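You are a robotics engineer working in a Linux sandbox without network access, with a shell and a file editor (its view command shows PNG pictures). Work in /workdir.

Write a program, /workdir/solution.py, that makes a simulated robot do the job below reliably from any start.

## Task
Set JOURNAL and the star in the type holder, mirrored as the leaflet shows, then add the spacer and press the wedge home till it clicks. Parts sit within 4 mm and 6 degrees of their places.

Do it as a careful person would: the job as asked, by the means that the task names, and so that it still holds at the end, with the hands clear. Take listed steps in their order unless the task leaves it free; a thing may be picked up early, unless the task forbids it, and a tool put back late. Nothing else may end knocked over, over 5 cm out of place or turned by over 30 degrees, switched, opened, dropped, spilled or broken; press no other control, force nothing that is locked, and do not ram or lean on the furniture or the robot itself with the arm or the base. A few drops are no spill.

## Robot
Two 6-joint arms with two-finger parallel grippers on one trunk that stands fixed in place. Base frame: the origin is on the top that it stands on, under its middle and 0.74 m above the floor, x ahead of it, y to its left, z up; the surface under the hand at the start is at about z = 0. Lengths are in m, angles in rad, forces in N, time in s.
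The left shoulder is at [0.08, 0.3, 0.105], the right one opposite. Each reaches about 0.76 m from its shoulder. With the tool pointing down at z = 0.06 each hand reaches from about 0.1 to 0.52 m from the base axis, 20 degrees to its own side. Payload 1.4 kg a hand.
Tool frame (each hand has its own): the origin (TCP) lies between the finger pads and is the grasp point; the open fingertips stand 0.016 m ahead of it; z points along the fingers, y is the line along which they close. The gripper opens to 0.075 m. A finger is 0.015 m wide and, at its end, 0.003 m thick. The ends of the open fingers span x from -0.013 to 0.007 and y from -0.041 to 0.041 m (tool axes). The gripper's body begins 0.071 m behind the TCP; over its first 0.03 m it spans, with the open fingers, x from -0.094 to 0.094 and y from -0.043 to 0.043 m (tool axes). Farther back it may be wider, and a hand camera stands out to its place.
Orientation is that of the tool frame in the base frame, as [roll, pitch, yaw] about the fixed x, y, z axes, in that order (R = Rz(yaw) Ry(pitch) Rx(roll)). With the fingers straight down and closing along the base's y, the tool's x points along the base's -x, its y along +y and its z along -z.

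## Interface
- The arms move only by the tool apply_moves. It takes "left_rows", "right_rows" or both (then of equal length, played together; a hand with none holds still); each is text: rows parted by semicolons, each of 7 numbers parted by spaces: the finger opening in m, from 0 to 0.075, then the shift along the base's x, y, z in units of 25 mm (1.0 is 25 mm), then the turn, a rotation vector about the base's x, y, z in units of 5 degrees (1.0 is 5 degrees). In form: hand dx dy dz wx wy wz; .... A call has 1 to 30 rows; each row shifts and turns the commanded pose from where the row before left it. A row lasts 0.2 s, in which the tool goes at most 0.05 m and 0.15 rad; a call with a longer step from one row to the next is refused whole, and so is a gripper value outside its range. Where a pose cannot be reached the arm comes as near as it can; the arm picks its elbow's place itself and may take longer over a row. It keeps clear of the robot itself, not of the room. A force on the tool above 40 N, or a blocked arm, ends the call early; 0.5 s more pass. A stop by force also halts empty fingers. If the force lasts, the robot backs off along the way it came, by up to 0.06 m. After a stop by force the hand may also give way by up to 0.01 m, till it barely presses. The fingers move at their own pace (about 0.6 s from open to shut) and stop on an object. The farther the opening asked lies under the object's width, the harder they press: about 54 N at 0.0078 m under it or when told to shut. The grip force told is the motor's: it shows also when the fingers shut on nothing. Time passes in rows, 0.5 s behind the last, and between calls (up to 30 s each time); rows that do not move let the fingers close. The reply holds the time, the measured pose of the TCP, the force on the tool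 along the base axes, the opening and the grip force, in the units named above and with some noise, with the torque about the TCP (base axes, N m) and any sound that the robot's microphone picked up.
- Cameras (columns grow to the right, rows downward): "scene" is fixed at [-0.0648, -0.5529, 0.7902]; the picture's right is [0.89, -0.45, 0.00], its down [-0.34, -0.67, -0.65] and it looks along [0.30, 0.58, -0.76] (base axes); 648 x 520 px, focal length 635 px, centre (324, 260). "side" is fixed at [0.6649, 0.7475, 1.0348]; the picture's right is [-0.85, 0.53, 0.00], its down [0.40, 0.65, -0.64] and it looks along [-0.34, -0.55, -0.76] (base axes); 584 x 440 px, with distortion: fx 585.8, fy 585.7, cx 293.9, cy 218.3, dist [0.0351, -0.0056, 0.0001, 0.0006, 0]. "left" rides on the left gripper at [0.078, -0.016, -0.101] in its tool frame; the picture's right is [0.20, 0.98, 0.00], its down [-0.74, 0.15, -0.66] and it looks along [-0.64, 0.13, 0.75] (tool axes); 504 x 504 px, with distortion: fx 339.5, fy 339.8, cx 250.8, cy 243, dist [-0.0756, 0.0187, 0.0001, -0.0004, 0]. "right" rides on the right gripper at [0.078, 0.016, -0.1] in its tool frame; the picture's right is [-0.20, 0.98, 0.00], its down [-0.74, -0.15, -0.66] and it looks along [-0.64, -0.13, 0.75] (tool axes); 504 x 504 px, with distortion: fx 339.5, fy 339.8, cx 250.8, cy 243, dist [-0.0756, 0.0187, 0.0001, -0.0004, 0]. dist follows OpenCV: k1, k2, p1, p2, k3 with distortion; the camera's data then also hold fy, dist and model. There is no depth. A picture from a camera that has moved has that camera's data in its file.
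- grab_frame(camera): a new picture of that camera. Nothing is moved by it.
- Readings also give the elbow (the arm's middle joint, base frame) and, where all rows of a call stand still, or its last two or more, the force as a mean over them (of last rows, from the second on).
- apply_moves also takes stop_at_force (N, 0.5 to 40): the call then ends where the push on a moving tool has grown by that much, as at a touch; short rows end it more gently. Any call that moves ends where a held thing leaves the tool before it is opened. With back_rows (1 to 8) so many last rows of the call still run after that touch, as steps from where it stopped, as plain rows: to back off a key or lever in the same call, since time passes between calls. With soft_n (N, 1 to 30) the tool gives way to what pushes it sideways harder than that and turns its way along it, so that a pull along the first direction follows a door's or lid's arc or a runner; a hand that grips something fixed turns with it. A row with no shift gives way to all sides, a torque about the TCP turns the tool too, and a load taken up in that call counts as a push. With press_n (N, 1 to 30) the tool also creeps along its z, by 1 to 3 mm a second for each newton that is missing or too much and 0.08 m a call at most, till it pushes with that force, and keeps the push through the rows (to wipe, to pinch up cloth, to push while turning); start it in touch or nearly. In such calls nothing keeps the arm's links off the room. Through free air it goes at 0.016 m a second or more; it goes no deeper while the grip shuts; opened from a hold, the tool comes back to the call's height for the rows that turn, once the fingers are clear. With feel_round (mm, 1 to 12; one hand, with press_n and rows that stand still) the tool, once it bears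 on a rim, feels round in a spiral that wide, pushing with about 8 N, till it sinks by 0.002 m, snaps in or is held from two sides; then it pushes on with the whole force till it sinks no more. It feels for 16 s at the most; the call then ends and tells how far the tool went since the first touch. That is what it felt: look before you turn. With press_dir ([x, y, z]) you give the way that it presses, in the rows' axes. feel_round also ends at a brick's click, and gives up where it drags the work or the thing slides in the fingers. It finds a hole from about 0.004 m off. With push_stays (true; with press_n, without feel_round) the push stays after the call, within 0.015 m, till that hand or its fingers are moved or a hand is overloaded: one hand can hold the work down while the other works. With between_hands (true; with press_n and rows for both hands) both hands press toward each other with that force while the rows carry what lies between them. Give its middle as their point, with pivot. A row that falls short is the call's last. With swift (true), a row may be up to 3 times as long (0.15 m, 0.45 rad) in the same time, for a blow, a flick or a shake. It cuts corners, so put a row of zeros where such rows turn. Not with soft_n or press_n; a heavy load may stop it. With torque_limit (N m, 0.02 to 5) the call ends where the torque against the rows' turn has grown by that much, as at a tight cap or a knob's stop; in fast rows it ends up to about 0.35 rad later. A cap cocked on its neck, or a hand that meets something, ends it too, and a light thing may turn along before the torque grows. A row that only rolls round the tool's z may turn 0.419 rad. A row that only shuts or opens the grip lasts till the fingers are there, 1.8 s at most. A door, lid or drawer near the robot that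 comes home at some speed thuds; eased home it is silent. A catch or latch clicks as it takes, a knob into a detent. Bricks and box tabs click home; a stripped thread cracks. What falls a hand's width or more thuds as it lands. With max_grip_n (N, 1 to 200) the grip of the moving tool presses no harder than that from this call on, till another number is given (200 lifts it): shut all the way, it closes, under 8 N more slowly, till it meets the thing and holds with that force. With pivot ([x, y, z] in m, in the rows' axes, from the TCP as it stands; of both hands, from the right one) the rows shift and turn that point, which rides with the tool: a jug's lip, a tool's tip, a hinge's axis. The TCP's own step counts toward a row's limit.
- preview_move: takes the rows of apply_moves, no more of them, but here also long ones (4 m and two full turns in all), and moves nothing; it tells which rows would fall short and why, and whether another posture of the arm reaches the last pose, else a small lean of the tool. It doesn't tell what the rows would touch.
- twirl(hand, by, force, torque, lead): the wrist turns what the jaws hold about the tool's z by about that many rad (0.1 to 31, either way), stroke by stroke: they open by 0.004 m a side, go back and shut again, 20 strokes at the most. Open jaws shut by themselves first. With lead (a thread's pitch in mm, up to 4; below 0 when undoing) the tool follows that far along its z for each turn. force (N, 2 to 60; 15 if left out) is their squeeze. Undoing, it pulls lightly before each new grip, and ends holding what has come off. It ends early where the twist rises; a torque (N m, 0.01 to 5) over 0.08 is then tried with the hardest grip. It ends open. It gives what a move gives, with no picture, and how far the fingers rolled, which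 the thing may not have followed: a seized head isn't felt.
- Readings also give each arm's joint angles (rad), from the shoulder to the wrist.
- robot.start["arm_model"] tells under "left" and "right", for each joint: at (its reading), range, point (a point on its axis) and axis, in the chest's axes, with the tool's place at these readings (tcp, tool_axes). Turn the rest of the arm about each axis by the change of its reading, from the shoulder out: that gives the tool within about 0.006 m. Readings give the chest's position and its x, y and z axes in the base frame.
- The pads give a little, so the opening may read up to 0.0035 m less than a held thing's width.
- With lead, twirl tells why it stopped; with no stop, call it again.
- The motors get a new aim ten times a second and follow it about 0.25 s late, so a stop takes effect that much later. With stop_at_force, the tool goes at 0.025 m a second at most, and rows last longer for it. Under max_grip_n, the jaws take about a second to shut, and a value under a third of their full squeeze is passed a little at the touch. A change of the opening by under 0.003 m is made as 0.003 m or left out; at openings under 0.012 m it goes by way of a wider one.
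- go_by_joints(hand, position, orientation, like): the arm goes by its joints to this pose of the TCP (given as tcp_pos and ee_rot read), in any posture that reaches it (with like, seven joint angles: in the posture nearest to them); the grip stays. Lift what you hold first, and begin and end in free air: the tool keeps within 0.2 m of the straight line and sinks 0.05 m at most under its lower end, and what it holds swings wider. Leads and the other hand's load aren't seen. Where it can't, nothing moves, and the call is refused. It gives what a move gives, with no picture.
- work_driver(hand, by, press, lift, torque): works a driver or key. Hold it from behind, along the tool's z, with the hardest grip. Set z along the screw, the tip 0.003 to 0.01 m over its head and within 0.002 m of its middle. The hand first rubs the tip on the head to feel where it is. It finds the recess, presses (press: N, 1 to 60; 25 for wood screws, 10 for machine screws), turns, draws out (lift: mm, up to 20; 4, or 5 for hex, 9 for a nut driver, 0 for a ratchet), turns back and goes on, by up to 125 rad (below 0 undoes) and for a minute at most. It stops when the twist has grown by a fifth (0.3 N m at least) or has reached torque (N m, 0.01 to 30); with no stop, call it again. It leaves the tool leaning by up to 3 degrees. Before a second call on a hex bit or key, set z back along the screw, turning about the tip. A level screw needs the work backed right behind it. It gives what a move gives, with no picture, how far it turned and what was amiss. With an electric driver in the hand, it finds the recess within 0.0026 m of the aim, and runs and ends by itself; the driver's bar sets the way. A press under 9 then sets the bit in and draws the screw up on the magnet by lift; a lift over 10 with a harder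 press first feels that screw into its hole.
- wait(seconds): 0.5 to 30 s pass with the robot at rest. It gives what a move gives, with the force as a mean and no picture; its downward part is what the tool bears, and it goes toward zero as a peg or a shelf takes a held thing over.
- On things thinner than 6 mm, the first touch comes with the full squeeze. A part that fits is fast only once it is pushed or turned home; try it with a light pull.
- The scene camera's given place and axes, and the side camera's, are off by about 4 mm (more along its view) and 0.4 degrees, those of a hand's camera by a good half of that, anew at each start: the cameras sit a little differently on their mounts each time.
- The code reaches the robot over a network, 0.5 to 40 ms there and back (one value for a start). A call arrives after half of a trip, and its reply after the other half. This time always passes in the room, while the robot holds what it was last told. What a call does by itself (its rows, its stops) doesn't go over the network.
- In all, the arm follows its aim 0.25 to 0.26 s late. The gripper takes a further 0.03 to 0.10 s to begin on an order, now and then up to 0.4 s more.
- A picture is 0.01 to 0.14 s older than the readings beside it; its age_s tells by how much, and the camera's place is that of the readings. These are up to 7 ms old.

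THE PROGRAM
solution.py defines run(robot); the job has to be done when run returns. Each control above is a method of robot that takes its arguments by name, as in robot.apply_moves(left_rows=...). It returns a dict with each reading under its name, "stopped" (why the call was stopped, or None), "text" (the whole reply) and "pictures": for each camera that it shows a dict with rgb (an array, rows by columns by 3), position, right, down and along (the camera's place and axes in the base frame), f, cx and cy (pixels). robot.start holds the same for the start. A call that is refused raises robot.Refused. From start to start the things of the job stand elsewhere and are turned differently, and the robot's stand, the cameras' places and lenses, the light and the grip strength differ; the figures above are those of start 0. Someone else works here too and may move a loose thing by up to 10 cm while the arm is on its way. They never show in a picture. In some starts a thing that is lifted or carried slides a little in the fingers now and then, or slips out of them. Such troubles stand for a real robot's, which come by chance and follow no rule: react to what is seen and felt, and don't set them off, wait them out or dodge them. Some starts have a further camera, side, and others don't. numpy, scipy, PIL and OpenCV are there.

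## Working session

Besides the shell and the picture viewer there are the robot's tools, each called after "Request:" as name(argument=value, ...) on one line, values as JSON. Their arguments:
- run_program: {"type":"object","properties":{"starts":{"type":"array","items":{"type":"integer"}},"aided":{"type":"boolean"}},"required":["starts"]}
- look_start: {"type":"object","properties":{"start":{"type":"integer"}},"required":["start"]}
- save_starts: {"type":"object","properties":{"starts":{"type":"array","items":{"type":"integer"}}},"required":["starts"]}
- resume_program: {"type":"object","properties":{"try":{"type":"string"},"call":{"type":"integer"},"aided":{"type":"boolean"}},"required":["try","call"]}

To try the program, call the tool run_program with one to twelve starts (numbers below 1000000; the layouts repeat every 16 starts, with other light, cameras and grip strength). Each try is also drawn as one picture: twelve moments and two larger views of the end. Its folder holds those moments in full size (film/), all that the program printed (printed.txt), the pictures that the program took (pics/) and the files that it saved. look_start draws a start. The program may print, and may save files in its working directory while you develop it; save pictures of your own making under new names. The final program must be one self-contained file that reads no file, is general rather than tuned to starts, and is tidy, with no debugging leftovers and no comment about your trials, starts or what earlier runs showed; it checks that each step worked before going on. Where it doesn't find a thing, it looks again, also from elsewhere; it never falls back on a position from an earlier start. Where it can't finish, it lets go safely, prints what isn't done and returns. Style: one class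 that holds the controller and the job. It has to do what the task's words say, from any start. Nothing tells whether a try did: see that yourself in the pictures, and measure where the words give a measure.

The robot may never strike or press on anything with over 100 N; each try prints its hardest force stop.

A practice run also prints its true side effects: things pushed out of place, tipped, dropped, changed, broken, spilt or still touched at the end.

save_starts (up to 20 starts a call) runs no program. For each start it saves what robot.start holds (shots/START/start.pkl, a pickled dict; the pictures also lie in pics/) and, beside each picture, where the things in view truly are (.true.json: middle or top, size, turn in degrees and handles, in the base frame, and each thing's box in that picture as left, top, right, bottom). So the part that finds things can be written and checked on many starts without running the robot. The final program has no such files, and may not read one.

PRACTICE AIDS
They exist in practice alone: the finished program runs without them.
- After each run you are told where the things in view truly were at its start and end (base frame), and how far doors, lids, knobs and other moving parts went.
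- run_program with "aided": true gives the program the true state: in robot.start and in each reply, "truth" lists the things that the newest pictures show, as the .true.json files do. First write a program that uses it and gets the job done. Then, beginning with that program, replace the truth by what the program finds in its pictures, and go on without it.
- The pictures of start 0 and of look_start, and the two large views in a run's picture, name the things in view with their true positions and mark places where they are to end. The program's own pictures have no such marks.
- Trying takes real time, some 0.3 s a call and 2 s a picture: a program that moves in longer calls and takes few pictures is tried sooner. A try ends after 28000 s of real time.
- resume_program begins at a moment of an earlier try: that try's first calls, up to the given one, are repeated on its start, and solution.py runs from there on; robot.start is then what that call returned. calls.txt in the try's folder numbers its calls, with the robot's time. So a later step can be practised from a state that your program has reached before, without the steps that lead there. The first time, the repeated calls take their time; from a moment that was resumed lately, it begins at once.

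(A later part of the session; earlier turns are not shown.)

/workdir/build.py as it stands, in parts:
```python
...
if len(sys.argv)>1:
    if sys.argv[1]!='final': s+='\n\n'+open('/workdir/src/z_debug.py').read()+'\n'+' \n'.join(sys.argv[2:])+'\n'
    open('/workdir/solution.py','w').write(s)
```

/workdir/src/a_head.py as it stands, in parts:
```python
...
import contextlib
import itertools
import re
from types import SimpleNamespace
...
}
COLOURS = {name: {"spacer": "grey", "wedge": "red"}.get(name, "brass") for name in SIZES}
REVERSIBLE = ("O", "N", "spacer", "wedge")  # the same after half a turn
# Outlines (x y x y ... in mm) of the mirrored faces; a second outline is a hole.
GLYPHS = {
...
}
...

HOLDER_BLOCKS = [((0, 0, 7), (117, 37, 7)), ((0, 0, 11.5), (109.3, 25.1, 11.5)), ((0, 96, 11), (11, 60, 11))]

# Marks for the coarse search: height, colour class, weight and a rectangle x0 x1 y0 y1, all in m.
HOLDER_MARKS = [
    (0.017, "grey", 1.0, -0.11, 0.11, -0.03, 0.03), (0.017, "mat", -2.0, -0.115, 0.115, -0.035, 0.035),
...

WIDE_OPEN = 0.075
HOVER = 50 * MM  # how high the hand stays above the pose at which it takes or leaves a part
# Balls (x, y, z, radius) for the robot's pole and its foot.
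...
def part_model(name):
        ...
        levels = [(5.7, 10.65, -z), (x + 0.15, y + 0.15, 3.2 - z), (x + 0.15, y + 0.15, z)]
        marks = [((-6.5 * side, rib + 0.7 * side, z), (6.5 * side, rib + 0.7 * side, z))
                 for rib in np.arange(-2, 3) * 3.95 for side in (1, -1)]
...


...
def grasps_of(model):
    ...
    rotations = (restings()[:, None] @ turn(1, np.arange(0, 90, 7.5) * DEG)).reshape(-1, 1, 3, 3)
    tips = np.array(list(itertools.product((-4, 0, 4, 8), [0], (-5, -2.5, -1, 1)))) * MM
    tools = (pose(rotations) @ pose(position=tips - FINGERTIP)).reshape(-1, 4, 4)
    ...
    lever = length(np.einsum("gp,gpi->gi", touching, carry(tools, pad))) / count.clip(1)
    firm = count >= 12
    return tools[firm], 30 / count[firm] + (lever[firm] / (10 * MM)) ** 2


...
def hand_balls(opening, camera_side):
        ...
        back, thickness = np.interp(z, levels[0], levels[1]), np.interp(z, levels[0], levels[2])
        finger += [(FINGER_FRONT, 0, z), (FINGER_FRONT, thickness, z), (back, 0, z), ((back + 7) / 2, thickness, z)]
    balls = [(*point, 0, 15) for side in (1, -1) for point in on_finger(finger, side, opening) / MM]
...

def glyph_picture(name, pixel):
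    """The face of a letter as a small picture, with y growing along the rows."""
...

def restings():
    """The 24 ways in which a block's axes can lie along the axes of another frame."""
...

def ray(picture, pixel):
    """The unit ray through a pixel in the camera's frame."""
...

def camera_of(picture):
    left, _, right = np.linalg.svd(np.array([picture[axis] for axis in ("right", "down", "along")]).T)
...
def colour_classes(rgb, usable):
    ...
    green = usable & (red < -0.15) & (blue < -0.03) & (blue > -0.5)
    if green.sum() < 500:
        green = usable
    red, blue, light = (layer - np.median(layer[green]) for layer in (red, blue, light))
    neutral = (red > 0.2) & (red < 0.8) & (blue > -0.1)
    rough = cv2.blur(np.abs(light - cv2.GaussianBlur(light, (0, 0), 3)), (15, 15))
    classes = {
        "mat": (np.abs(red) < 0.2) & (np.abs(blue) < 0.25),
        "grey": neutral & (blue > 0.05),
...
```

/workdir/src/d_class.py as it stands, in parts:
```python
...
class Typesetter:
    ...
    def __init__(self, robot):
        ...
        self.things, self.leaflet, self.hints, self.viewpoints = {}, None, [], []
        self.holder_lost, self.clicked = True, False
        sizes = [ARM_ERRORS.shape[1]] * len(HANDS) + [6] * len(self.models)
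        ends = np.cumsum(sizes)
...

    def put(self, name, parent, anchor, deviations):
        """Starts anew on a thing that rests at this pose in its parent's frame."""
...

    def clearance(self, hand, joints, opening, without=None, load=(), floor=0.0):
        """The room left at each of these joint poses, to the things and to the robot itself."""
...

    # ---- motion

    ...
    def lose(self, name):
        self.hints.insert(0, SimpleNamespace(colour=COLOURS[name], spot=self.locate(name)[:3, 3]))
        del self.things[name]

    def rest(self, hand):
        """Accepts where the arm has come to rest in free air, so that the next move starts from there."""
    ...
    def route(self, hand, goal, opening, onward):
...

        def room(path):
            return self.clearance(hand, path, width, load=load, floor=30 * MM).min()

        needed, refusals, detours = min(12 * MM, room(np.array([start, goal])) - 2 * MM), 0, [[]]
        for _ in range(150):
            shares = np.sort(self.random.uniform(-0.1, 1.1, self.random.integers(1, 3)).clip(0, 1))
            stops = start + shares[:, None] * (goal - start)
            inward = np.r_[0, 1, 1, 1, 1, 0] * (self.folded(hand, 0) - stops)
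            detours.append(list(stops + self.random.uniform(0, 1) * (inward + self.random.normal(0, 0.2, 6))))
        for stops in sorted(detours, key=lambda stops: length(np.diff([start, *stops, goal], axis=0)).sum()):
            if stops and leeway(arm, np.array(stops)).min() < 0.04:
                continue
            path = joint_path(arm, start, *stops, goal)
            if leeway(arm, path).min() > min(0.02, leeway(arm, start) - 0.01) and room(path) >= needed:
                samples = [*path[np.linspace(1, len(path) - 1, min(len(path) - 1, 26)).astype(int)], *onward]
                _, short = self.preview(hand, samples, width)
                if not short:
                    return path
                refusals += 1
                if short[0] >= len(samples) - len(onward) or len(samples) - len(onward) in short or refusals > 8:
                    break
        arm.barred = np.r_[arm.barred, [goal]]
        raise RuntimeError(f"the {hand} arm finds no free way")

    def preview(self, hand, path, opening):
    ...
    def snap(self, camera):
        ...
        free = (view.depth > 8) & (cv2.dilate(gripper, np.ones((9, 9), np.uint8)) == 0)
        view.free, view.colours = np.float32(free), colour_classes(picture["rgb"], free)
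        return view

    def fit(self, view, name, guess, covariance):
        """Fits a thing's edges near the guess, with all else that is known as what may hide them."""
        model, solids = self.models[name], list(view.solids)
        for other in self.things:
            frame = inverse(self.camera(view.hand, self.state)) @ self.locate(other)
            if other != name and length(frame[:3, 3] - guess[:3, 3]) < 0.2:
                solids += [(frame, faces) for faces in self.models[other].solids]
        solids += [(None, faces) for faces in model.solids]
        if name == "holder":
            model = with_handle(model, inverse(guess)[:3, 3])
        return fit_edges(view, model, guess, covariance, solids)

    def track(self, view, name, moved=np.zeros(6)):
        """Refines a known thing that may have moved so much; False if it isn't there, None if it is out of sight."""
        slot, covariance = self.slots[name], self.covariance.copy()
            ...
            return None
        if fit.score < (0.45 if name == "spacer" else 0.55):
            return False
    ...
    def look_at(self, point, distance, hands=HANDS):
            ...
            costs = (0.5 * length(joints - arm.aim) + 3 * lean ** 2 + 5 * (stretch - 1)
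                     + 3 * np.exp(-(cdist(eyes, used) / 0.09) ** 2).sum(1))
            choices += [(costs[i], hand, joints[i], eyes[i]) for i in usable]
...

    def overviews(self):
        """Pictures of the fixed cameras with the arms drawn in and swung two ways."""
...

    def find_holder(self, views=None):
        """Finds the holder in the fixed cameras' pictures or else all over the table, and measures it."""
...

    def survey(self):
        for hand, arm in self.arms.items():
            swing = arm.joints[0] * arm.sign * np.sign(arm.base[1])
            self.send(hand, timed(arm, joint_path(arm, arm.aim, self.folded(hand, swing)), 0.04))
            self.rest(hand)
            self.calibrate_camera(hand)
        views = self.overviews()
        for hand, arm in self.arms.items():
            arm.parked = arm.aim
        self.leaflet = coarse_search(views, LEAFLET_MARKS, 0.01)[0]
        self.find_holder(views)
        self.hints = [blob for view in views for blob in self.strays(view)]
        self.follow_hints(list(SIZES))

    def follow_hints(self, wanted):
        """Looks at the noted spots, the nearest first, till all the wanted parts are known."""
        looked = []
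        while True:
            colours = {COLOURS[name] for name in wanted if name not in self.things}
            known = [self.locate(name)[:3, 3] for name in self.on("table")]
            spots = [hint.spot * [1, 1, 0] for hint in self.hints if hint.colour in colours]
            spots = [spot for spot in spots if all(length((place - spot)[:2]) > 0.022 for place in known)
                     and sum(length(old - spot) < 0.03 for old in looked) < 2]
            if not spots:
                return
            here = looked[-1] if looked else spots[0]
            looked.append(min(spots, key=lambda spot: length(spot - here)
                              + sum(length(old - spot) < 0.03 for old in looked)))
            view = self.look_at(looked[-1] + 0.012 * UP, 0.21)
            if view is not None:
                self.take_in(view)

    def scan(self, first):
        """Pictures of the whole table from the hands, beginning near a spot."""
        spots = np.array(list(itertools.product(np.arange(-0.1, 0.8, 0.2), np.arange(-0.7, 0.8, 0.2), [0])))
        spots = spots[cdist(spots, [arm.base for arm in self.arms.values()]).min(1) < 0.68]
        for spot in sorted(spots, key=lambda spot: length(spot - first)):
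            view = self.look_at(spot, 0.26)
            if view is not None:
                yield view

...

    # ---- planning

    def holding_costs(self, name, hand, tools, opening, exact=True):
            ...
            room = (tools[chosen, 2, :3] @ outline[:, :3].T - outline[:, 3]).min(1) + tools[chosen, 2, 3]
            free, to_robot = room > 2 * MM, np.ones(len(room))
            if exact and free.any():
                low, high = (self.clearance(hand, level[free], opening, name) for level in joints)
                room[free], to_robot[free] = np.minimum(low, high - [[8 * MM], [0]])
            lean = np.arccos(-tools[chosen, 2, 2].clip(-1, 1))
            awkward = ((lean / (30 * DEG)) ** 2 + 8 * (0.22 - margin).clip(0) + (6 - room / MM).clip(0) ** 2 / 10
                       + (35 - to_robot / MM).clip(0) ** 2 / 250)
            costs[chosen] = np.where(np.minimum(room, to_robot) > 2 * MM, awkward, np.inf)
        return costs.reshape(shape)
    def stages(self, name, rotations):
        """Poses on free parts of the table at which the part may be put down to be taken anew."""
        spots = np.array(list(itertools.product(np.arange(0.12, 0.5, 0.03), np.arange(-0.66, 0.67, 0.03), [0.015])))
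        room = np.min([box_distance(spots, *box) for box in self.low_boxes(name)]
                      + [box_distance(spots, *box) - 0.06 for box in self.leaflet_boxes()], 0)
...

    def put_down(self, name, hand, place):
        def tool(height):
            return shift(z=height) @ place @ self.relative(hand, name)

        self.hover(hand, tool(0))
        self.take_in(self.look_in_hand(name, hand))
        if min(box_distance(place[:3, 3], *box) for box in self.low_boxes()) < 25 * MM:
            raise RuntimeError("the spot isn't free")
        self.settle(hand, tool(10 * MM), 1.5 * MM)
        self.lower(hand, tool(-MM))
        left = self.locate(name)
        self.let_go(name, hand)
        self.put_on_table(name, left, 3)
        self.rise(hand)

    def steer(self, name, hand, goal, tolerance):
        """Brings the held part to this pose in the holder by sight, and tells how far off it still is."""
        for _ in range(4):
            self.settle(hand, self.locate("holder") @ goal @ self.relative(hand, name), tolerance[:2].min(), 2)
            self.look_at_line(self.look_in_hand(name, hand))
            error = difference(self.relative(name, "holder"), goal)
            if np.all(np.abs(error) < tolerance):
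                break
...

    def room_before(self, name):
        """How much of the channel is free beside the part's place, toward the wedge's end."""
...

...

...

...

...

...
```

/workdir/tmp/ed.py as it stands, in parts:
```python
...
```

View /workdir/tmp/m.png

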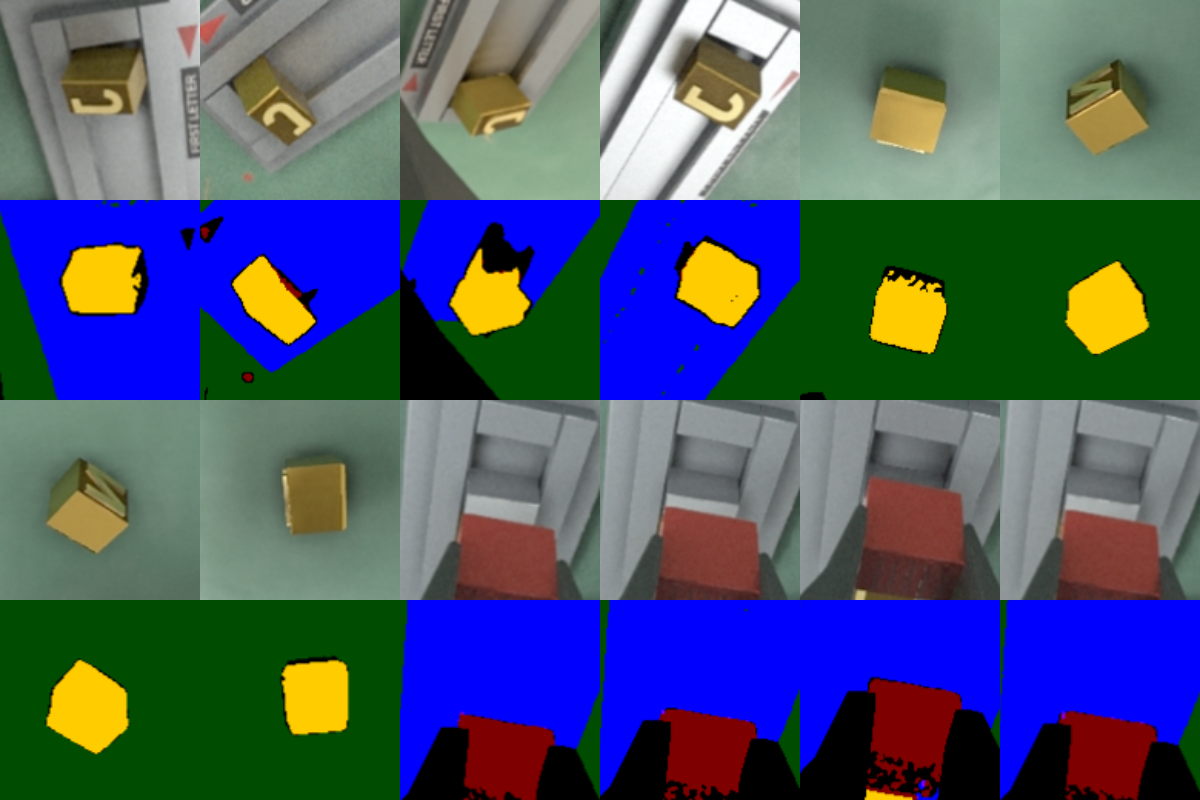

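```bash
cd /workdir && cat > src/b_find.py <<'E'


def render(view, solids, margin=0.0):
    """For each pixel, the distance to the nearest of these placed solids and a number for the face seen there."""
    height, width = view.image.shape[:2]
    rays = np.float32(ray(view.picture, np.dstack(np.mgrid[0.5:height:2, 0.5:width:2][::-1]))).transpose(2, 0, 1)
    distance, face = np.full(rays.shape[1:], 9, "f4"), np.zeros(rays.shape[1:], "f4")
    for number, (place, faces) in enumerate(solids, 1):
        eye = inverse(place) @ view.camera
        rate = np.tensordot(np.float32(faces[:, :3] @ eye[:3, :3]), rays, 1) + 1e-12
        crossing = np.float32(margin - faces[:, :3] @ eye[:3, 3] - faces[:, 3])[:, None, None] / rate
        entry = np.where(rate < 0, crossing, 0)
        hit = entry.max(0) < np.minimum(np.where(rate > 0, crossing, 9).min(0), distance)
        distance[hit], face[hit] = entry[:, hit].max(0), 100 * number + entry[:, hit].argmax(0)
    return [cv2.resize(layer, (width, height), interpolation=cv2.INTER_NEAREST) for layer in (distance, face)]


def find_blobs(view, colour, known):
    """Patches of a part's colour and size outside the known ones, each with the spot where the part would stand."""
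    found, free = [], view.free * ~known
    mask = cv2.morphologyEx(np.uint8(view.colours[colour] * free), cv2.MORPH_CLOSE, np.ones((5, 5), np.uint8))
    mask = cv2.morphologyEx(mask, cv2.MORPH_OPEN, np.ones((3, 3), np.uint8))
    for outline in cv2.findContours(mask, cv2.RETR_EXTERNAL, cv2.CHAIN_APPROX_NONE)[0]:
        if len(outline) < 12:
            continue
        patch = cv2.drawContours(np.zeros_like(mask), [outline], 0, 1, cv2.FILLED)
        sight = ray(view.picture, np.argwhere(patch).mean(0)[::-1])
        direction = view.camera[:3, :3] @ sight
        distance = (view.camera[2, 3] - 16 * MM) / max(-direction[2], 1e-3)
        area = patch.sum() * sight[2] ** 3 * (distance / view.picture["f"] / MM) ** 2
        rim = cv2.dilate(patch, np.ones((11, 11), np.uint8)) > cv2.dilate(patch, np.ones((5, 5), np.uint8))
        ground = view.colours["mat"] + view.colours["grey"] * (colour != "grey")
        if direction[2] < -0.3 and 130 < area < LARGEST_BLOB[colour] and ground[rim].sum() > 0.5 * free[rim].sum():
            found.append(SimpleNamespace(colour=colour, spot=view.camera[:3, 3] + distance * direction,
                                         clear=view.free[rim].mean() > 0.9 and distance < 0.33))
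    return found


def face_matches(view, place, names, play):
    """For each letter: how like its face the picture is within this play of a pose, its name and its best pose."""
    radius = int((11.5 * MM + play) / GLYPH_PIXEL)
    steps = np.arange(-radius, radius + 1) * GLYPH_PIXEL
    grid = np.stack(np.meshgrid(steps, steps, [SIZES["J"][2] * MM / 2]), -1)[:, :, 0]
    patch = sample(view.image, project(view.picture, carry(inverse(view.camera) @ place, grid)))
    brightness, matches = np.sqrt(patch[..., 0] + patch[..., 1]), []
    for name in names:
        face = glyph_picture(name)
        _, likeness, _, corner = cv2.minMaxLoc(cv2.matchTemplate(brightness, face, cv2.TM_CCOEFF_NORMED))
        middle = corner + (np.array(face.shape[::-1]) - 1) / 2 - radius
        matches.append((likeness, name, place @ shift(*middle * GLYPH_PIXEL)))
    return matches


def read_face(view, spot, names):
    """The likeness, name and pose of the letters that may stand upright near the spot, likeliest first."""
    middle = (*spot[:2], SIZES["J"][2] * MM / 2)
    rings = zip(*[face_matches(view, pose(turn(2, heading), middle), names, 11 * MM)
                  for heading in np.arange(0, 360, 6) * DEG])
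    peaks = [ring[i] for ring in rings for i in range(-1, len(ring) - 1)
             if ring[i - 1][0] < ring[i][0] >= ring[i + 1][0]]
    return sorted(peaks, key=lambda match: -match[0])


def face_vote(view, name, place):
    """How much the picture speaks for the letter's face being at this pose, or against it if below zero."""
    sight = view.camera[:3, 3] - place[:3, 3]
    facing = place[:3, 2] @ sight / length(sight)
    if name not in GLYPHS or facing < 0.25:
        return 0.0
    return min(1.0, 4 * (facing - 0.25)) * (face_matches(view, place, [name], 2 * MM)[0][0] - 0.55)


def sight_spread(place, across, along, tilt, swivel, up):
    """The covariance of a pose in the camera's frame, from its spread across and along the line of sight
    and from that of its tilt and of its turn about up."""
    sight, up = place[:3, :3].T @ place[:3, 3], place[:3, :3].T @ up
    covariance = np.diag([across] * 3 + [tilt] * 3) ** 2
    covariance[:3, :3] += np.outer(sight, sight) * along ** 2
    covariance[3:, 3:] += np.outer(up, up) * swivel ** 2
    return covariance


def clues(view, colour, alike, parts, holder):
    """Layers that tell of an unknown thing of this colour: where its colour or another is, where there are
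    edges that the known solids don't explain, and how far away these solids are."""
    distance, face = render(view, parts + holder)
    others = np.max([view.colours[other] for other in ("mat", *LARGEST_BLOB) if other != colour], 0)
    area = view.colours[colour] * (render(view, alike, 1.5 * MM)[1] == 0) - others * (1 - view.colours[colour])
    logs = np.log(cv2.GaussianBlur(view.image, (0, 0), 1) + 0.2 * view.image.mean())
    slope = np.sqrt(np.mean(np.square(np.gradient(logs, axis=(0, 1))), (0, 3)))
    explained = cv2.morphologyEx(face, cv2.MORPH_GRADIENT, np.ones((5, 5), np.uint8)) > 0
    explained |= (face > 0) & (face < 100 * (len(parts) + 1))
    edges = slope ** 2 / (slope ** 2 + max(0.015, 3 * np.median(slope)) ** 2) - 0.2
    return np.dstack([cv2.GaussianBlur(area, (0, 0), 3.5), cv2.GaussianBlur(edges * view.free * ~explained, (0, 0), 1),
                      distance])


def clue_scores(views, name, places):
    """How well the part's block agrees with the views' clues at each of these poses."""
    half, normals = np.array(SIZES[name]) / 2, np.r_[np.eye(3), -np.eye(3)]
    lattice = np.array([point for point in itertools.product(np.linspace(-1, 1, 5), repeat=3) if 1 in np.abs(point)])
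    on_face = lattice @ normals.T == 1
    areas = on_face * np.tile(half.prod() / half, 2) / 2.0 ** (1 + on_face.sum(1, keepdims=True))
    total = np.zeros(len(places))
    for view in views:
        seen = inverse(view.camera) @ places
        points = np.float32(carry(seen, lattice * half * MM))
        area, edges, distance = np.moveaxis(sample(view.clues, project(view.picture, points)), -1, 0)
        facing = (-np.einsum("ni,nij->nj", seen[:, :3, 3], seen[:, :3, :3]) @ normals.T).clip(0)
        facing /= length(seen[:, :3, 3:].swapaxes(1, 2))
        mirroring = (name == "spacer") & (places[:, 2, :3] @ normals.T < 0.6)
        outline = ((facing > 0.1) @ on_face.T) * (on_face.sum(1) > 1)
        total += ((area * ((facing * ~mirroring) @ areas.T) + 12 * edges * outline)
                  * (length(points) < distance + 2 * MM)).sum(1)
    return total / len(views)


def likely_poses(views, name, spot, heights, random):
    """The poses near the spot that agree best with the clues: level on the table, and any way on those heights."""
    half, found = np.array(SIZES[name]) / 2 * MM, []
    for supports, freedom in (([0], [1, 1, 0, 0, 0, 1]), (heights, np.ones(6))):
        rotations = turn(2, random.uniform(0, np.pi / 2, 30000)) @ random.choice(restings(), 30000)
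        lift = random.choice(supports, len(rotations)) + np.abs(rotations[:, 2]) @ half
        places = pose(rotations, np.c_[random.normal(spot[:2], 0.022, (len(lift), 2)), lift])
        votes = sum(sample(cv2.GaussianBlur(view.clues[..., :2].sum(-1), (0, 0), 9),
                           project(view.picture, carry(inverse(view.camera), places[:, :3, 3]))) for view in views)
        places = places[np.argsort(-votes)[:3000]]
        scores = clue_scores(views, name, places)
        for count, size in zip(np.geomspace(150, 8, 12).astype(int), np.geomspace(1, 0.15, 12)):
            steps = random.normal(0, size * spread(3, 3, 3, 16, 16, 16), (count, 14, 6)) * freedom
            steps[:, 0] = 0
            broods = nudged(places[np.argsort(-scores)[:count], None], steps)
            broods[..., 2, 3] = np.maximum(broods[..., 2, 3], np.abs(broods[..., 2, :3]) @ half)
            scores = clue_scores(views, name, broods.reshape(-1, 4, 4)).reshape(count, -1)
            places, scores = broods[np.arange(count), scores.argmax(1)], scores.max(1)
        found.append((scores.max(), places[scores.argmax()]))
    return found
E
cat > tmp/e3.py <<'E'
from ed import Ed
with Ed('a_head.py') as e:
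    e.rep("import itertools\n","import functools\nimport itertools\n")
    e.rep('REVERSIBLE = (','LARGEST_BLOB = {"brass": 3500, "red": 1600, "grey": 1000}  # square mm\nREVERSIBLE = (')
    e.rep("# Outlines (x y","GLYPH_PIXEL = 0.7 * MM\n# Outlines (x y")
    e.between("\nHOLDER_BLOCKS =","\n# Marks for the coarse",'''# The holder's plate, rails, stops and handle, each as its middle and half its size in mm.
HOLDER_BLOCKS = [
    ((0, 0, 7), (117, 37, 7)), ((0, 19, 11.5), (109.3, 6, 11.5)), ((0, -19, 11.5), (109.3, 6, 11.5)),
    ((103.4, 0, 11.5), (5.9, 13, 11.5)), ((-103.4, 0, 11.5), (5.9, 13, 11.5)), ((0, 96, 11), (11, 60, 11)),
]
''')
    e.rep("marks = [((-6.5 * side, rib + 0.7 * side, z), (6.5 * side, rib + 0.7 * side, z))","marks = [((-4 * side, rib + 0.7 * side, z), (4 * side, rib + 0.7 * side, z))")
    e.between("def glyph_picture","def restings",'''@functools.cache
def glyph_picture(name):
    """The face of a letter as a small picture, with y growing along the rows."""
    size = (np.array(SIZES[name][:2]) - 1.6) * MM // GLYPH_PIXEL
    picture = np.zeros((int(size[1]) * 8, int(size[0]) * 8), np.uint8)
    cv2.fillPoly(picture, [np.int32(8 * line / GLYPH_PIXEL + 4 * size) for line in glyph_outlines(name)], 255)
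    return cv2.GaussianBlur(cv2.resize(picture, np.int32(size), interpolation=cv2.INTER_AREA).astype("f4"), (0, 0), 0.6)


''')
    e.between("def ray(picture","def camera_of",'''def ray(picture, pixels):
    """The unit rays through pixels in the camera's frame."""
    lens = np.array([[picture["f"], 0, picture["cx"]], [0, picture.get("fy", picture["f"]), picture["cy"]], [0, 0, 1]])
    flat = cv2.undistortPoints(pixels.reshape(-1, 1, 2).copy(), lens, np.array(picture.get("dist", np.zeros(5)), float))
    directions = np.insert(flat.reshape(pixels.shape), 2, 1, axis=-1)
    return directions / length(directions)[..., None]


''')
    e.rep('''    if green.sum() < 500:
        green = usable
    red, blue, light = (layer - np.median(layer[green]) for layer in (red, blue, light))
''','''    table_seen = green.sum() > 500
    red, blue, light = (layer - np.median(layer[green if table_seen else usable]) for layer in (red, blue, light))
''')
    e.rep('"mat": (np.abs(red) < 0.2) & (np.abs(blue) < 0.25),','"mat": (np.abs(red) < 0.2) & (np.abs(blue) < 0.25) & table_seen,')
    e.rep("(-5, -2.5, -1, 1)","(-5, -3.5, -2.5, -1, 1)")
    e.rep("firm = count >= 12","firm = count >= 8")
    e.rep("finger += [(FINGER_FRONT, 0, z), (FINGER_FRONT, thickness, z), (back, 0, z), ((back + 7) / 2, thickness, z)]",
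          "finger += [(x, y, z) for x in (FINGER_FRONT, back) for y in (0, thickness if x > 0 else 3)]\n        finger += [((back + FINGER_FRONT) / 2, thickness, z)]")
    e.rep("WIDE_OPEN = 0.075\n","# Points at the height of the table's top, on which its outline is mapped.\nGROUND = np.dstack(np.mgrid[-0.6:1.4:0.01, -1.3:1.3:0.01, 0:1][..., 0])\n\nWIDE_OPEN = 0.075\n")
with Ed('d_class.py') as e:
    e.rep("        self.holder_lost, self.clicked = True, False\n","        self.holder_lost, self.clicked, self.unchecked = True, False, []\n        self.mat, self.table_edges, self.walls = np.zeros(GROUND.shape[:2], np.uint8), None, None\n")
    e.rep('''    def put(self, name, parent, anchor, deviations):''','''    def missing(self, colour):
        return [name for name in SIZES if COLOURS[name] == colour and name not in self.things]

    def solids(self, names):
        return [(self.locate(name), faces) for name in names for faces in self.models[name].solids]

    def put(self, name, parent, anchor, deviations):''')
    e.between("    def clearance(","    # ---- motion",'''    def on_table(self, points, margin):
        return (points[..., :2] @ self.table_edges[:, :2].T + self.table_edges[:, 2]).max(-1) < -margin

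    def to_walls(self, balls):
        """The room that balls have left to where a wall may stand, a little beyond the table."""
        return 40 * MM - ((balls[..., :2] @ self.walls[:, :2].T + self.walls[:, 2]).max(-1) + balls[..., 3]).max(-1)

    def clearance(self, hand, joints, opening, without=None, load=(), floor=0.0):
        """The room left at each of these joint poses: to what lies on the table, and to all that is large."""
        links, own = self.balls(hand, joints, opening, load)
        gaps = (own[..., 2] - own[..., 3]).min(1) - floor
        for frame, half in self.low_boxes(without):
            near = box_distance(own[:, ::9, :3], frame, half).min(1) < 0.07
            gaps[near] = np.minimum(gaps[near], (box_distance(own[near, :, :3], frame, half) - own[0, :, 3]).min(1))
        moving, fixed = np.concatenate([links[:, 4:], own], 1), self.robot_balls(hand)
        fixed = fixed[fixed[:, 3] > 0]
        to_fixed = (cdist(moving[..., :3].reshape(-1, 3), fixed[:, :3]) - fixed[:, 3]).min(1).reshape(len(joints), -1)
        to_upper_arm = (length(own[:, :, None, :3] - links[:, None, :5, :3]) - links[:, None, :5, 3]).min(2)
        wide = [to_fixed - moving[..., 3:].sum(-1) + 6 * MM, to_upper_arm - own[..., 3:].sum(-1) + 6 * MM,
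                length(moving[..., :2]) - POLE[0, 3] - moving[..., 3] - 2 * MM, self.to_walls(moving)[:, None]]
        wide += [box_distance(moving[..., :3], *box) - moving[..., 3] - 5 * MM for box in self.leaflet_boxes()]
        return np.array([gaps, np.hstack(wide).min(1)])

''')
    e.rep('''        del self.things[name]
''','''        del self.things[name]
        self.unchecked = self.on("holder")
''')
    e.between("        def room(path):","        arm.barred = np.r_[arm.barred, [goal]]",'''        def room(path):
            return self.clearance(hand, path, width, load=load, floor=30 * MM).min(1)

        detours = [[]]
        for _ in range(150):
            shares = np.sort(self.random.uniform(-0.1, 1.1, self.random.integers(1, 3)).clip(0, 1))
            stops = start + shares[:, None] * (goal - start)
            inward = np.r_[0, 1, 1, 1, 1, 0] * (self.folded(hand, 0) - stops)
            stops += self.random.uniform(0, 1) * (inward + self.random.normal(0, 0.2, 6))
            detours += [list(stops)] * int(leeway(arm, stops).min() > 0.04)
        detours.sort(key=lambda stops: length(np.diff([start, *stops, goal], axis=0)).sum())
        at_ends, refusals = room(np.array([start, goal])) - 2 * MM, 0
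        for wanted, stops in itertools.product(([12 * MM, 25 * MM], [8 * MM, 8 * MM]), detours):
            path = joint_path(arm, start, *stops, goal)
            if (leeway(arm, path).min() > min(0.02, leeway(arm, np.array([start, goal])).min() - 0.01)
                    and np.all(room(path) >= np.minimum(wanted, at_ends))):
                samples = [*path[np.linspace(1, len(path) - 1, min(len(path) - 1, 26)).astype(int)], *onward]
                _, short = self.preview(hand, samples, width)
                if not short:
                    return path
                refusals += 1
                if short[0] >= len(samples) - len(onward) or len(samples) - len(onward) in short or refusals > 8:
                    break
''')
    e.rep('''        view.free, view.colours = np.float32(free), colour_classes(picture["rgb"], free)
        return view
''','''        view.free, view.colours = np.float32(free), colour_classes(picture["rgb"], free)
        self.map_table(view)
        return view

    def map_table(self, view):
        """Adds what is seen of the table to its outline. A wall may stand at each edge but the robot's own."""
        near = length(GROUND - view.camera[:3, 3]) < (1.4 if view.hand in HANDS else 2.2) * view.camera[2, 3]
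        pixels = project(view.picture, carry(inverse(view.camera), GROUND))
        self.mat |= near & (sample(cv2.erode(view.colours["mat"], np.ones((5, 5), np.uint8)), pixels) > 0.9)
        outlines = cv2.findContours(cv2.morphologyEx(self.mat, cv2.MORPH_OPEN, np.ones((3, 3), np.uint8)),
                                    cv2.RETR_EXTERNAL, cv2.CHAIN_APPROX_SIMPLE)[0]
        points = [GROUND[line[:, 0, 1], line[:, 0, 0], :2] for line in outlines if cv2.contourArea(line) > 100]
        points += [corners(0.06, arm.base)[:, :2] for arm in self.arms.values()] + [corners(0.06)[:, :2]]
        self.table_edges = ConvexHull(np.concatenate(points)).equations
        own_side = self.table_edges[self.table_edges[:, 2].argmax(), :2]
        self.walls = self.table_edges[self.table_edges[:, :2] @ own_side < 0.6]
''')
    e.rep('(0.45 if name == "spacer" else 0.55)','(0.45 if name in ("spacer", "wedge") else 0.55)')
    e.rep("+ 3 * np.exp(-(cdist(eyes, used) / 0.09) ** 2).sum(1))","+ 4 * np.exp(-(cdist(eyes, used) / 0.14) ** 2).sum(1))")
    e.between("    def overviews(self):","    def find_holder(",'''    def outward(self, hand):
        """How far the folded arm can swing outward and keep off the walls."""
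        swings = np.arange(70, -30, -10) * DEG
        room = self.to_walls(np.concatenate(self.balls(hand, np.array([self.folded(hand, swing) for swing in swings]),
                                                       WIDE_OPEN), 1))
        return swings[np.minimum(room, 30 * MM).argmax()]

    def overviews(self):
        """Pictures of the fixed cameras with the arms drawn in and swung two ways."""
        views = []
        for inward in (60 * DEG, 0):
            for hand, arm in self.arms.items():
                arm.parked = None
                self.follow(hand, self.folded(hand, max(self.outward(hand) - inward, -35 * DEG)), WIDE_OPEN)
            views += [self.snap(camera) for camera in self.cameras]
        for arm in self.arms.values():
            arm.parked = arm.aim
        return views

    def strays(self, view):
        """Blobs on the table that no known thing explains."""
        found, boxes = [], self.leaflet_boxes() + self.holder_boxes()[-1:]
        for colour in LARGEST_BLOB:
            alike = [name for name in self.things if COLOURS.get(name, "grey") == colour]
            solids = self.solids(alike) + [(frame, faces_of(corners(half))) for frame, half in boxes]
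            found += find_blobs(view, colour, render(view, solids, (5 if view.hand in HANDS else 9) * MM)[1] > 0)
        return [blob for blob in found if self.on_table(blob.spot, -0.03)]

    def identify(self, view, spot):
        """Tells which loose letter stands upright at the spot, and takes it into the filter."""
        names = [name for name in GLYPHS if name not in self.on("holder", *HANDS)]
        matches, fits = read_face(view, spot, names), []
        for likeness, name, place in matches[:10]:
            if likeness > max(0.78, matches[0][0] - 0.07):
                guess = inverse(view.camera) @ place
                fit = self.fit(view, name, guess, sight_spread(guess, MM, 0.03, 2 * DEG, 3 * DEG, view.camera[2, :3]))
                if fit is not None and fit.score > 0.55:
                    fits.append((fit.score + 0.5 * likeness, name, place, fit))
        if not fits:
            return None
        _, name, place, fit = max(fits, key=lambda entry: entry[0])
        self.put_on_table(name, place, 15)
        self.fuse(view, name, fit)
        view.camera = self.camera(view.hand, self.state)
        return name

    def take_in(self, view):
        """Identifies the upright letters among the strays in a hand's picture, and notes the others."""
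        for blob in self.strays(view):
            upright = blob.colour == "brass" and blob.clear and self.beside_holder(blob.spot) > 10 * MM
            if not (upright and self.identify(view, blob.spot)):
                self.hints.append(blob)

    def beside_holder(self, point):
        return min(box_distance(point * [1, 1, 0], *box) for box in self.holder_boxes())

    def explanations(self, views, name, spot):
        """Ways in which the part may lie near the spot, each with its merit, name, pose and its edges' match."""
        half, found = self.models[name].half, []
        heights = [0, FLOOR, RAIL_TOP, FLOOR + 0.023] if self.beside_holder(spot) < 0.05 else [0, 0.008]
        for (score, block), bonus in zip(likely_poses(views, name, spot, heights, self.random), (0.05, 0)):
            if score < (25 if name == "spacer" else 120):
                continue
            turns = [resting for resting in restings() if np.abs(np.abs(resting) @ half - half).max() < 2.6 * MM]
            for place in block @ pose(turns[:1] if name == "spacer" else turns):
                fits, votes = [], 0.0
                for view in views:
                    guess = inverse(view.camera) @ place
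                    fit = self.fit(view, name, guess, sight_spread(guess, 2 * MM, 0.02, 5 * DEG, 0, UP))
                    if fit is not None and fit.share > 0.35:
                        fits.append(fit.score)
                        votes += face_vote(view, name, view.camera @ fit.pose) * fit.share
                if len(fits) > 1:
                    found.append((np.mean(fits) + bonus + votes / 2, name, place, np.mean(fits)))
        return found

    def examine(self, colour, spot):
        """Looks at a spot from several sides to tell which missing part of this colour lies there, and how."""
        views, self.viewpoints, spot = [], [], np.r_[spot[:2], 0.016]
        for count in range(1, 6):
            view = self.look_at(spot, 0.2)
            if view is None:
                return
            if self.beside_holder(spot) < 0.15:
                self.track(view, "holder", spread(1.5, 1.5, 0, 0, 0, 1))
            self.take_in(view)
            near = [blob.spot for blob in self.strays(view) if blob.colour == colour and length(blob.spot - spot) < 0.06]
            names, views = self.missing(colour), views + [view]
            if not names or not (near or views[1:] or self.beside_holder(spot) < 0.03):
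                return
            spot = min(near, key=lambda other: length(other - spot), default=spot)
            alike = [name for name in self.things if COLOURS.get(name, "grey") == colour]
            view.clues = clues(view, colour, self.solids(alike), self.solids(self.on("table", "holder", *HANDS)),
                               self.solids(["holder"]))
            if count > (2 if names[1:] else 1):
                found = [entry for name in names for entry in self.explanations(views, name, spot)]
                if not found or self.decide(found, view, 0.04 * (5 - count)):
                    return

    def decide(self, explanations, view, lead):
        """Takes the best explanation into the filter if it has this lead over all that differ from it."""
        merit, name, place, match = max(explanations, key=lambda entry: entry[0])
        rivals = [other[0] for other in explanations
                  if other[1] != name or length(difference(other[2], place @ twins_of(name))[:, 3:]).min() > 30 * DEG]
        if match < (0.45 if name in ("spacer", "wedge") else 0.55) or merit - max(rivals, default=0) < lead:
            return False
        if abs(place[2, 3] - np.abs(place[2, :3]) @ self.models[name].half) < 0.5 * MM < np.abs(place[2, :3]).max() - 0.999:
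            self.put_on_table(name, place, 5)
        else:
            parent = "holder" if self.beside_holder(place[:3, 3]) < 0 else "table"
            self.put(name, parent, inverse(self.locate(parent)) @ place, spread(2, 2, 2, 6, 6, 6))
        self.track(view, name)
        return True

''')
    e.between("    def survey(self):","    # ---- planning",'''    def survey(self):
        for hand, arm in self.arms.items():
            swing = arm.joints[0] * arm.sign * np.sign(arm.base[1])
            self.send(hand, timed(arm, joint_path(arm, arm.aim, self.folded(hand, swing)), 0.04))
            self.rest(hand)
            self.calibrate_camera(hand)
        for camera in self.cameras:
            self.snap(camera)
        views = self.overviews()
        self.leaflet = coarse_search(views, LEAFLET_MARKS, 0.01)[0]
        self.find_holder(views)
        self.hints = [blob for view in views for blob in self.strays(view)]

    def follow_hints(self, colour):
        """Examines the noted spots of a colour, each time the nearest, till no part of that colour is missing."""
        looked = []
        while self.missing(colour):
            done = looked + [self.locate(name)[:3, 3] for name in self.on("table") if COLOURS[name] == colour]
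            spots = [hint.spot for hint in self.hints if hint.colour == colour
                     and all(length((hint.spot - other)[:2]) > 0.018 for other in done)]
            if not spots:
                return
            looked.append(min(spots, key=lambda spot: length(spot - (looked or spots)[-len(looked[:1])])))
            self.examine(colour, looked[-1])

    def scan(self, first):
        """Pictures of the whole table from the hands, beginning near a spot."""
        spots = GROUND[::20, ::20].reshape(-1, 3)
        spots = spots[self.on_table(spots, -0.05) & (cdist(spots, [arm.base for arm in self.arms.values()]).min(1) < 0.7)]
        for spot in sorted(spots, key=lambda spot: length(spot - first)):
            view = self.look_at(spot, 0.26)
            if view is not None:
                yield view

    def search(self, colour):
        """Looks for missing parts at the noted spots, with the fixed cameras, on the holder and all over the table."""
        last = [hint.spot for hint in self.hints if hint.colour == colour] + [self.locate("holder")[:3, 3]]
        self.follow_hints(colour)
        if self.missing(colour):
            self.hints = [blob for view in self.overviews() for blob in self.strays(view)]
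            self.follow_hints(colour)
        for along in (-0.07, 0, 0.07):
            if self.missing(colour):
                self.examine(colour, carry(self.locate("holder"), [along, 0, 0]))
        views = self.scan(last[0])
        while self.missing(colour):
            view, self.hints = next(views, None), []
            if view is None:
                raise RuntimeError(f"{', '.join(self.missing(colour))} can't be seen")
            self.take_in(view)
            self.follow_hints(colour)

''')
    e.rep("free, to_robot = room > 2 * MM, np.ones(len(room))","free, berth = room > 0.5 * MM, np.ones(len(room))")
    e.rep("room[free], to_robot[free] =","room[free], berth[free] =")
    e.rep("+ (6 - room / MM).clip(0) ** 2 / 10\n                       + (35 - to_robot / MM).clip(0) ** 2 / 250)","+ (6 - room / MM).clip(0) ** 2 / 10\n                       + 2 * (2 - room / MM).clip(0) + (35 - berth / MM).clip(0) ** 2 / 250)")
    e.rep("np.where(np.minimum(room, to_robot) > 2 * MM, awkward, np.inf)","np.where((room > 0.5 * MM) & (berth > 2 * MM), awkward, np.inf)")
    e.rep('''        spots = np.array(list(itertools.product(np.arange(0.12, 0.5, 0.03), np.arange(-0.66, 0.67, 0.03), [0.015])))
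''','''        spots = GROUND[::3, ::3].reshape(-1, 3) + 0.015 * UP
        spots = spots[self.on_table(spots, 0.08) & (spots[:, 0] > 0.11)]
''')
    e.between("    def put_down(","    def steer(",'''    def put_down(self, name, hand, place):
        """Puts the part on the table and forgets it, so that it is looked at afresh."""
        def tool(height):
            return shift(z=height) @ place @ self.relative(hand, name)

        self.hover(hand, tool(0))
        view = self.snap(hand)
        self.track(view, name, spread(1, 0.1, 1, 0.2, 3, 0.2))
        self.take_in(view)
        if min(box_distance(place[:3, 3], *box) for box in self.low_boxes()) < 25 * MM:
            raise RuntimeError("the spot isn't free")
        self.settle(hand, tool(10 * MM), 1.5 * MM)
        self.lower(hand, tool(-MM))
        left = self.locate(name)
        self.let_go(name, hand)
        self.put_on_table(name, left, 3)
        self.rise(hand)
        view = self.snap(hand)
        if not (self.track(view, name) and (name not in GLYPHS or face_vote(view, name, self.locate(name)) > 0.1)):
            self.lose(name)

'''.replace("Puts the part on the table and forgets it, so that it is looked at afresh.","Puts the part on the table; unless it is then seen to lie as meant, it has to be looked for anew."))
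    e.between("    def room_before(","        def tool(goal, height):",'''    def gap_middle(self, name):
        """The middle of the free stretch of the channel around the part's place."""
        along, ends = place_of(name)[0, 3], [-CHANNEL[0], CHANNEL[0]]
        for other in self.on("holder"):
            ends += list(carry(self.relative(other, "holder"), self.models[other].hull)[:, 0])
        return (max(end for end in ends if end < along) + min(end for end in ends if end >= along)) / 2

    def insert(self, name, hand, place):
        """Lowers the part into the channel, if there is room a little short of its place, and slides it there."""
        short = np.clip(place[0, 3] - self.gap_middle(name), -MM, 4 * MM)
        entry = shift(-short) @ place

''')
    e.between("        self.confirm(name, self.snap(hand))","    def is_set(",'''        self.unchecked = self.on("holder") if name == "spacer" else self.unchecked + [name]
        self.check_line(self.snap(hand))

    def check_line(self, view=None):
        """Makes sure of the unchecked parts in the holder, if need be from elsewhere; the unseen count as lost."""
        for _ in range(4):
            if self.unchecked and view is None:
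                view = self.look_at(self.locate(self.unchecked[0])[:3, 3], 0.2)
            if view is not None:
                self.look_at_line(view, [name for name in self.on("holder") if name not in self.unchecked])
                self.unchecked = [name for name in self.unchecked if not self.seen_in_line(view, name)]
            view = None
        for name in list(self.unchecked):
            self.lose(name)

    def seen_in_line(self, view, name):
        if not (self.track(view, name, spread(1, 0.3, 0.5, 1, 1, 1)) or self.track(view, name, spread(4, 2, 3, 6, 6, 6))):
            return False
        return name not in GLYPHS or not self.is_set(name) or face_vote(view, name, self.locate(name)) > 0.05

''')
    e.rep('''        """Finds the part, or takes it to its place or to a stage on the way there."""
        if name not in self.things:
            return self.search(name)
''','''        """Takes the part to its place, or to a stage on the way there."""
''')
    e.rep('''        steps += [(f"set {name}", self.move, name) for name in self.on(*HANDS) + list(SIZES) if not self.is_set(name)]
''','''        steps += [(f"set {name}", self.move, name) for name in self.on(*HANDS)]
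        steps += [(f"find {self.missing(colour)[0]}", self.search, colour) for colour in LARGEST_BLOB if self.missing(colour)]
        steps += [(f"check {name}", self.check_line) for name in self.unchecked]
        steps += [(f"set {name}", self.move, name) for name in SIZES if not self.is_set(name)]
''')
    e.between("        tries = collections.Counter()","        for _, hand in itertools",'''        tries, troubles = collections.Counter(), collections.Counter()
        while not self.clicked:
            task, *step = self.steps_left()[0]
            tries[task] += 1
            if tries[task] > 25 or troubles[task] >= (2 if task.startswith("find") else 10):
                break
            troubles[task] += not self.attempt(task, *step)
''')
    e.rep('''            print(f"Trouble ({task}): {trouble}")
''','''            print(f"Trouble ({task}): {trouble}")
            return False
        return True
''')
with Ed('z_debug.py') as e:
    e.rep('''super().attempt(task,*a)
        if s.V>0: s.say('-- end',task,'from',t)''','''ok=super().attempt(task,*a)
        if s.V>0: s.say('-- end',task,'from',t)
        return ok''')
    e.between("    def identify(","    def vs(",'''    def identify(s,view,spot):
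        n=super().identify(view,spot)
        if s.V>0: s.say(' identify',spot[:2].round(3).tolist(),n,s.vs(n) if n else '')
        return n
    def examine(s,colour,spot):
        s.say(' examine',colour,spot[:2].round(3).tolist()); super().examine(colour,spot)
    def decide(s,ex,view,lead):
        r=super().decide(ex,view,lead); ex=sorted(ex,key=lambda e:-e[0]); n=ex[0][1]
        s.say('  decide',r,[(e[1],round(e[0],2),round(e[3],2)) for e in ex[:4]],(s.vs(n),s.things[n].parent) if r else '')
        return r
    def seen_in_line(s,view,name):
        r=super().seen_in_line(view,name)
        if not r or s.V>1: s.say('  seen',name,r,'vote %.2f'%face_vote(view,name,s.locate(name)))
        return r
''')
    e.rep("return 'vs truth %s %.0f'%(((M[:2,3]-t['centre'][:2])*1e3).round(),(np.arctan2(M[1,0],M[0,0])/DEG-t['yaw']+180)%360-180)",
      "return 'vs truth %s %.0f tilt %.0f/%.0f'%(((M[:3,3]-t['centre'])*1e3).round(),(np.arctan2(M[1,0],M[0,0])/DEG-t['yaw']+180)%360-180,np.arccos(M[2,2].clip(-1,1))/DEG,t.get('tilt',0))")
    e.rep("'survey done; missing',[n for n in SIZES if n not in s.things],'|',","'survey done; outward',[round(s.outward(h)/DEG) for h in HANDS],")
E
cd tmp && python3 e3.py && cd .. && python3 build.py dbg "Dbg.V=1" && cat > tmp/t.py <<'E'
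exec(open('/workdir/tmp/off.py').read())
import time
def test(run,n,m,name,pt,K=(2,3,4),ims=None):
    s=restore(run,n); s.things.pop(name,None); vs=[]; col=COLOURS[name]; spot=np.array(pt)
    for v in views(s,m):
        if v.hand not in HANDS: continue
        c=carry(inverse(v.camera),spot); q=project(v.picture,c)
        if c[2]>.26 or not(40<q[0]<460 and 40<q[1]<380) or sample(v.free,q[None])[0]<.5: continue
        if s.beside_holder(spot)<.15: s.track(v,'holder',spread(1.5,1.5,0,0,0,1))
        t0=time.time(); alike=[x for x in s.things if COLOURS.get(x,'grey')==col]
        v.clues=clues(v,col,s.solids(alike),s.solids(s.on('table','holder',*HANDS)),s.solids(['holder'])); vs.append(v); t1=time.time(); v.q=q
        if len(vs) in K:
            lp=likely_poses(vs,name,spot,[0,FLOOR,RAIL_TOP,.037] if s.beside_holder(spot)<.05 else [0,.008],s.random); t2=time.time()
            print([(round(a),(b[:3,3]*1e3).round(),round(np.arccos(np.abs(b[2,:3]).max())/DEG)) for a,b in lp])
            ex=s.explanations(vs,name,spot); t3=time.time()
            if ex: s.decide(ex,v,0); s.things.pop(name,None)
            print('times %.1f %.1f %.1f'%(t1-t0,t2-t1,t3-t2))
        if len(vs)>=K[-1]: break
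    if ims is not None:
        for v in vs:
            a=np.uint8((v.image/v.image.max())**.7*255); b=np.uint8(np.dstack([v.clues[...,0]*.5+.5,v.clues[...,1]+.3,v.clues[...,1]+.3]).clip(0,1)*255)
            if ex:
                P=max(ex,key=lambda e:e[0])[2]
                for q in project(v.picture,carry(inverse(v.camera)@P,corners(s.models[name].half))): cv2.circle(a,np.int32(q),1,(0,0,255),-1)
            ims.append(np.vstack([cv2.resize(cv2.getRectSubPix(im,(130,130),tuple(v.q)),(200,200)) for im in (a,b)]))
if __name__=='__main__':
    ims=[]
    test('017_start2',99,300,'J',(.26,.02,.016),ims=ims); test('017_start3',281,345,'N',(.19,-.095,.016),ims=ims)
    show(ims,8)
E
python3 tmp/t.py
```

```text
[(386, array([265.,   4.,  13.]), 0), (539, array([262.,   6.,  28.]), 19)]
#114 t122   decide True [('J', np.float64(1.14), np.float64(0.73)), ('J', np.float64(0.74), np.float64(0.74)), ('J', np.float64(0.74), np.float64(0.74)), ('J', np.float64(0.61), np.float64(0.56))] ('vs truth [-4. -9. -1.] -2 tilt 17/18', 'holder')
times 0.1 0.3 0.7
[(413, array([266.,   4.,  12.]), 0), (578, array([264.,   6.,  27.]), 11)]
#119 t133   decide True [('J', np.float64(1.33), np.float64(0.74)), ('J', np.float64(0.7), np.float64(0.7)), ('J', np.float64(0.69), np.float64(0.69)), ('J', np.float64(0.56), np.float64(0.65))] ('vs truth [-3. -9. -2.] -3 tilt 18/18', 'holder')
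times 0.1 0.5 1.0
[(370, array([265.,   4.,  12.]), 0), (559, array([263.,   8.,  27.]), 17)]
#141 t160   decide True [('J', np.float64(1.54), np.float64(0.75)), ('J', np.float64(0.72), np.float64(0.72)), ('J', np.float64(0.71), np.float64(0.71)), ('J', np.float64(0.52), np.float64(0.52))] ('vs truth [-5. -7. -2.] -2 tilt 18/18', 'holder')
times 0.1 0.7 1.6
#284 t216   track holder None None
#309 t254   track holder None (np.float64(0.82), np.float64(0.25), 163)
[(542, array([ 195., -100.,   12.]), 0), (561, array([ 196., -101.,   14.]), 6)]
#309 t254   decide True [('N', np.float64(0.83), np.float64(0.68)), ('N', np.float64(0.83), np.float64(0.68)), ('N', np.float64(0.77), np.float64(0.67)), ('N', np.float64(0.74), np.float64(0.64))] ('vs truth [-2. -3. -1.] 96 tilt 91/90', 'table')
times 0.1 0.4 1.4
[(653, array([196., -99.,  12.]), 0), (661, array([195., -98.,  14.]), 7)]
#335 t288   decide True [('N', np.float64(0.91), np.float64(0.67)), ('N', np.float64(0.91), np.float64(0.67)), ('N', np.float64(0.85), np.float64(0.67)), ('N', np.float64(0.85), np.float64(0.67))] ('vs truth [-0.  0. -1.] 56 tilt 90/90', 'table')
times 0.1 0.5 2.2
#338 t293   track holder None None
[(648, array([196., -99.,  12.]), 0), (647, array([196., -99.,  13.]), 2)]
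#338 t293   decide True [('N', np.float64(0.9), np.float64(0.66)), ('N', np.float64(0.89), np.float64(0.66)), ('N', np.float64(0.84), np.float64(0.66)), ('N', np.float64(0.82), np.float64(0.63))] ('vs truth [-1.  0. -0.] -97 tilt 91/90', 'table')
times 0.1 0.6 2.6
```

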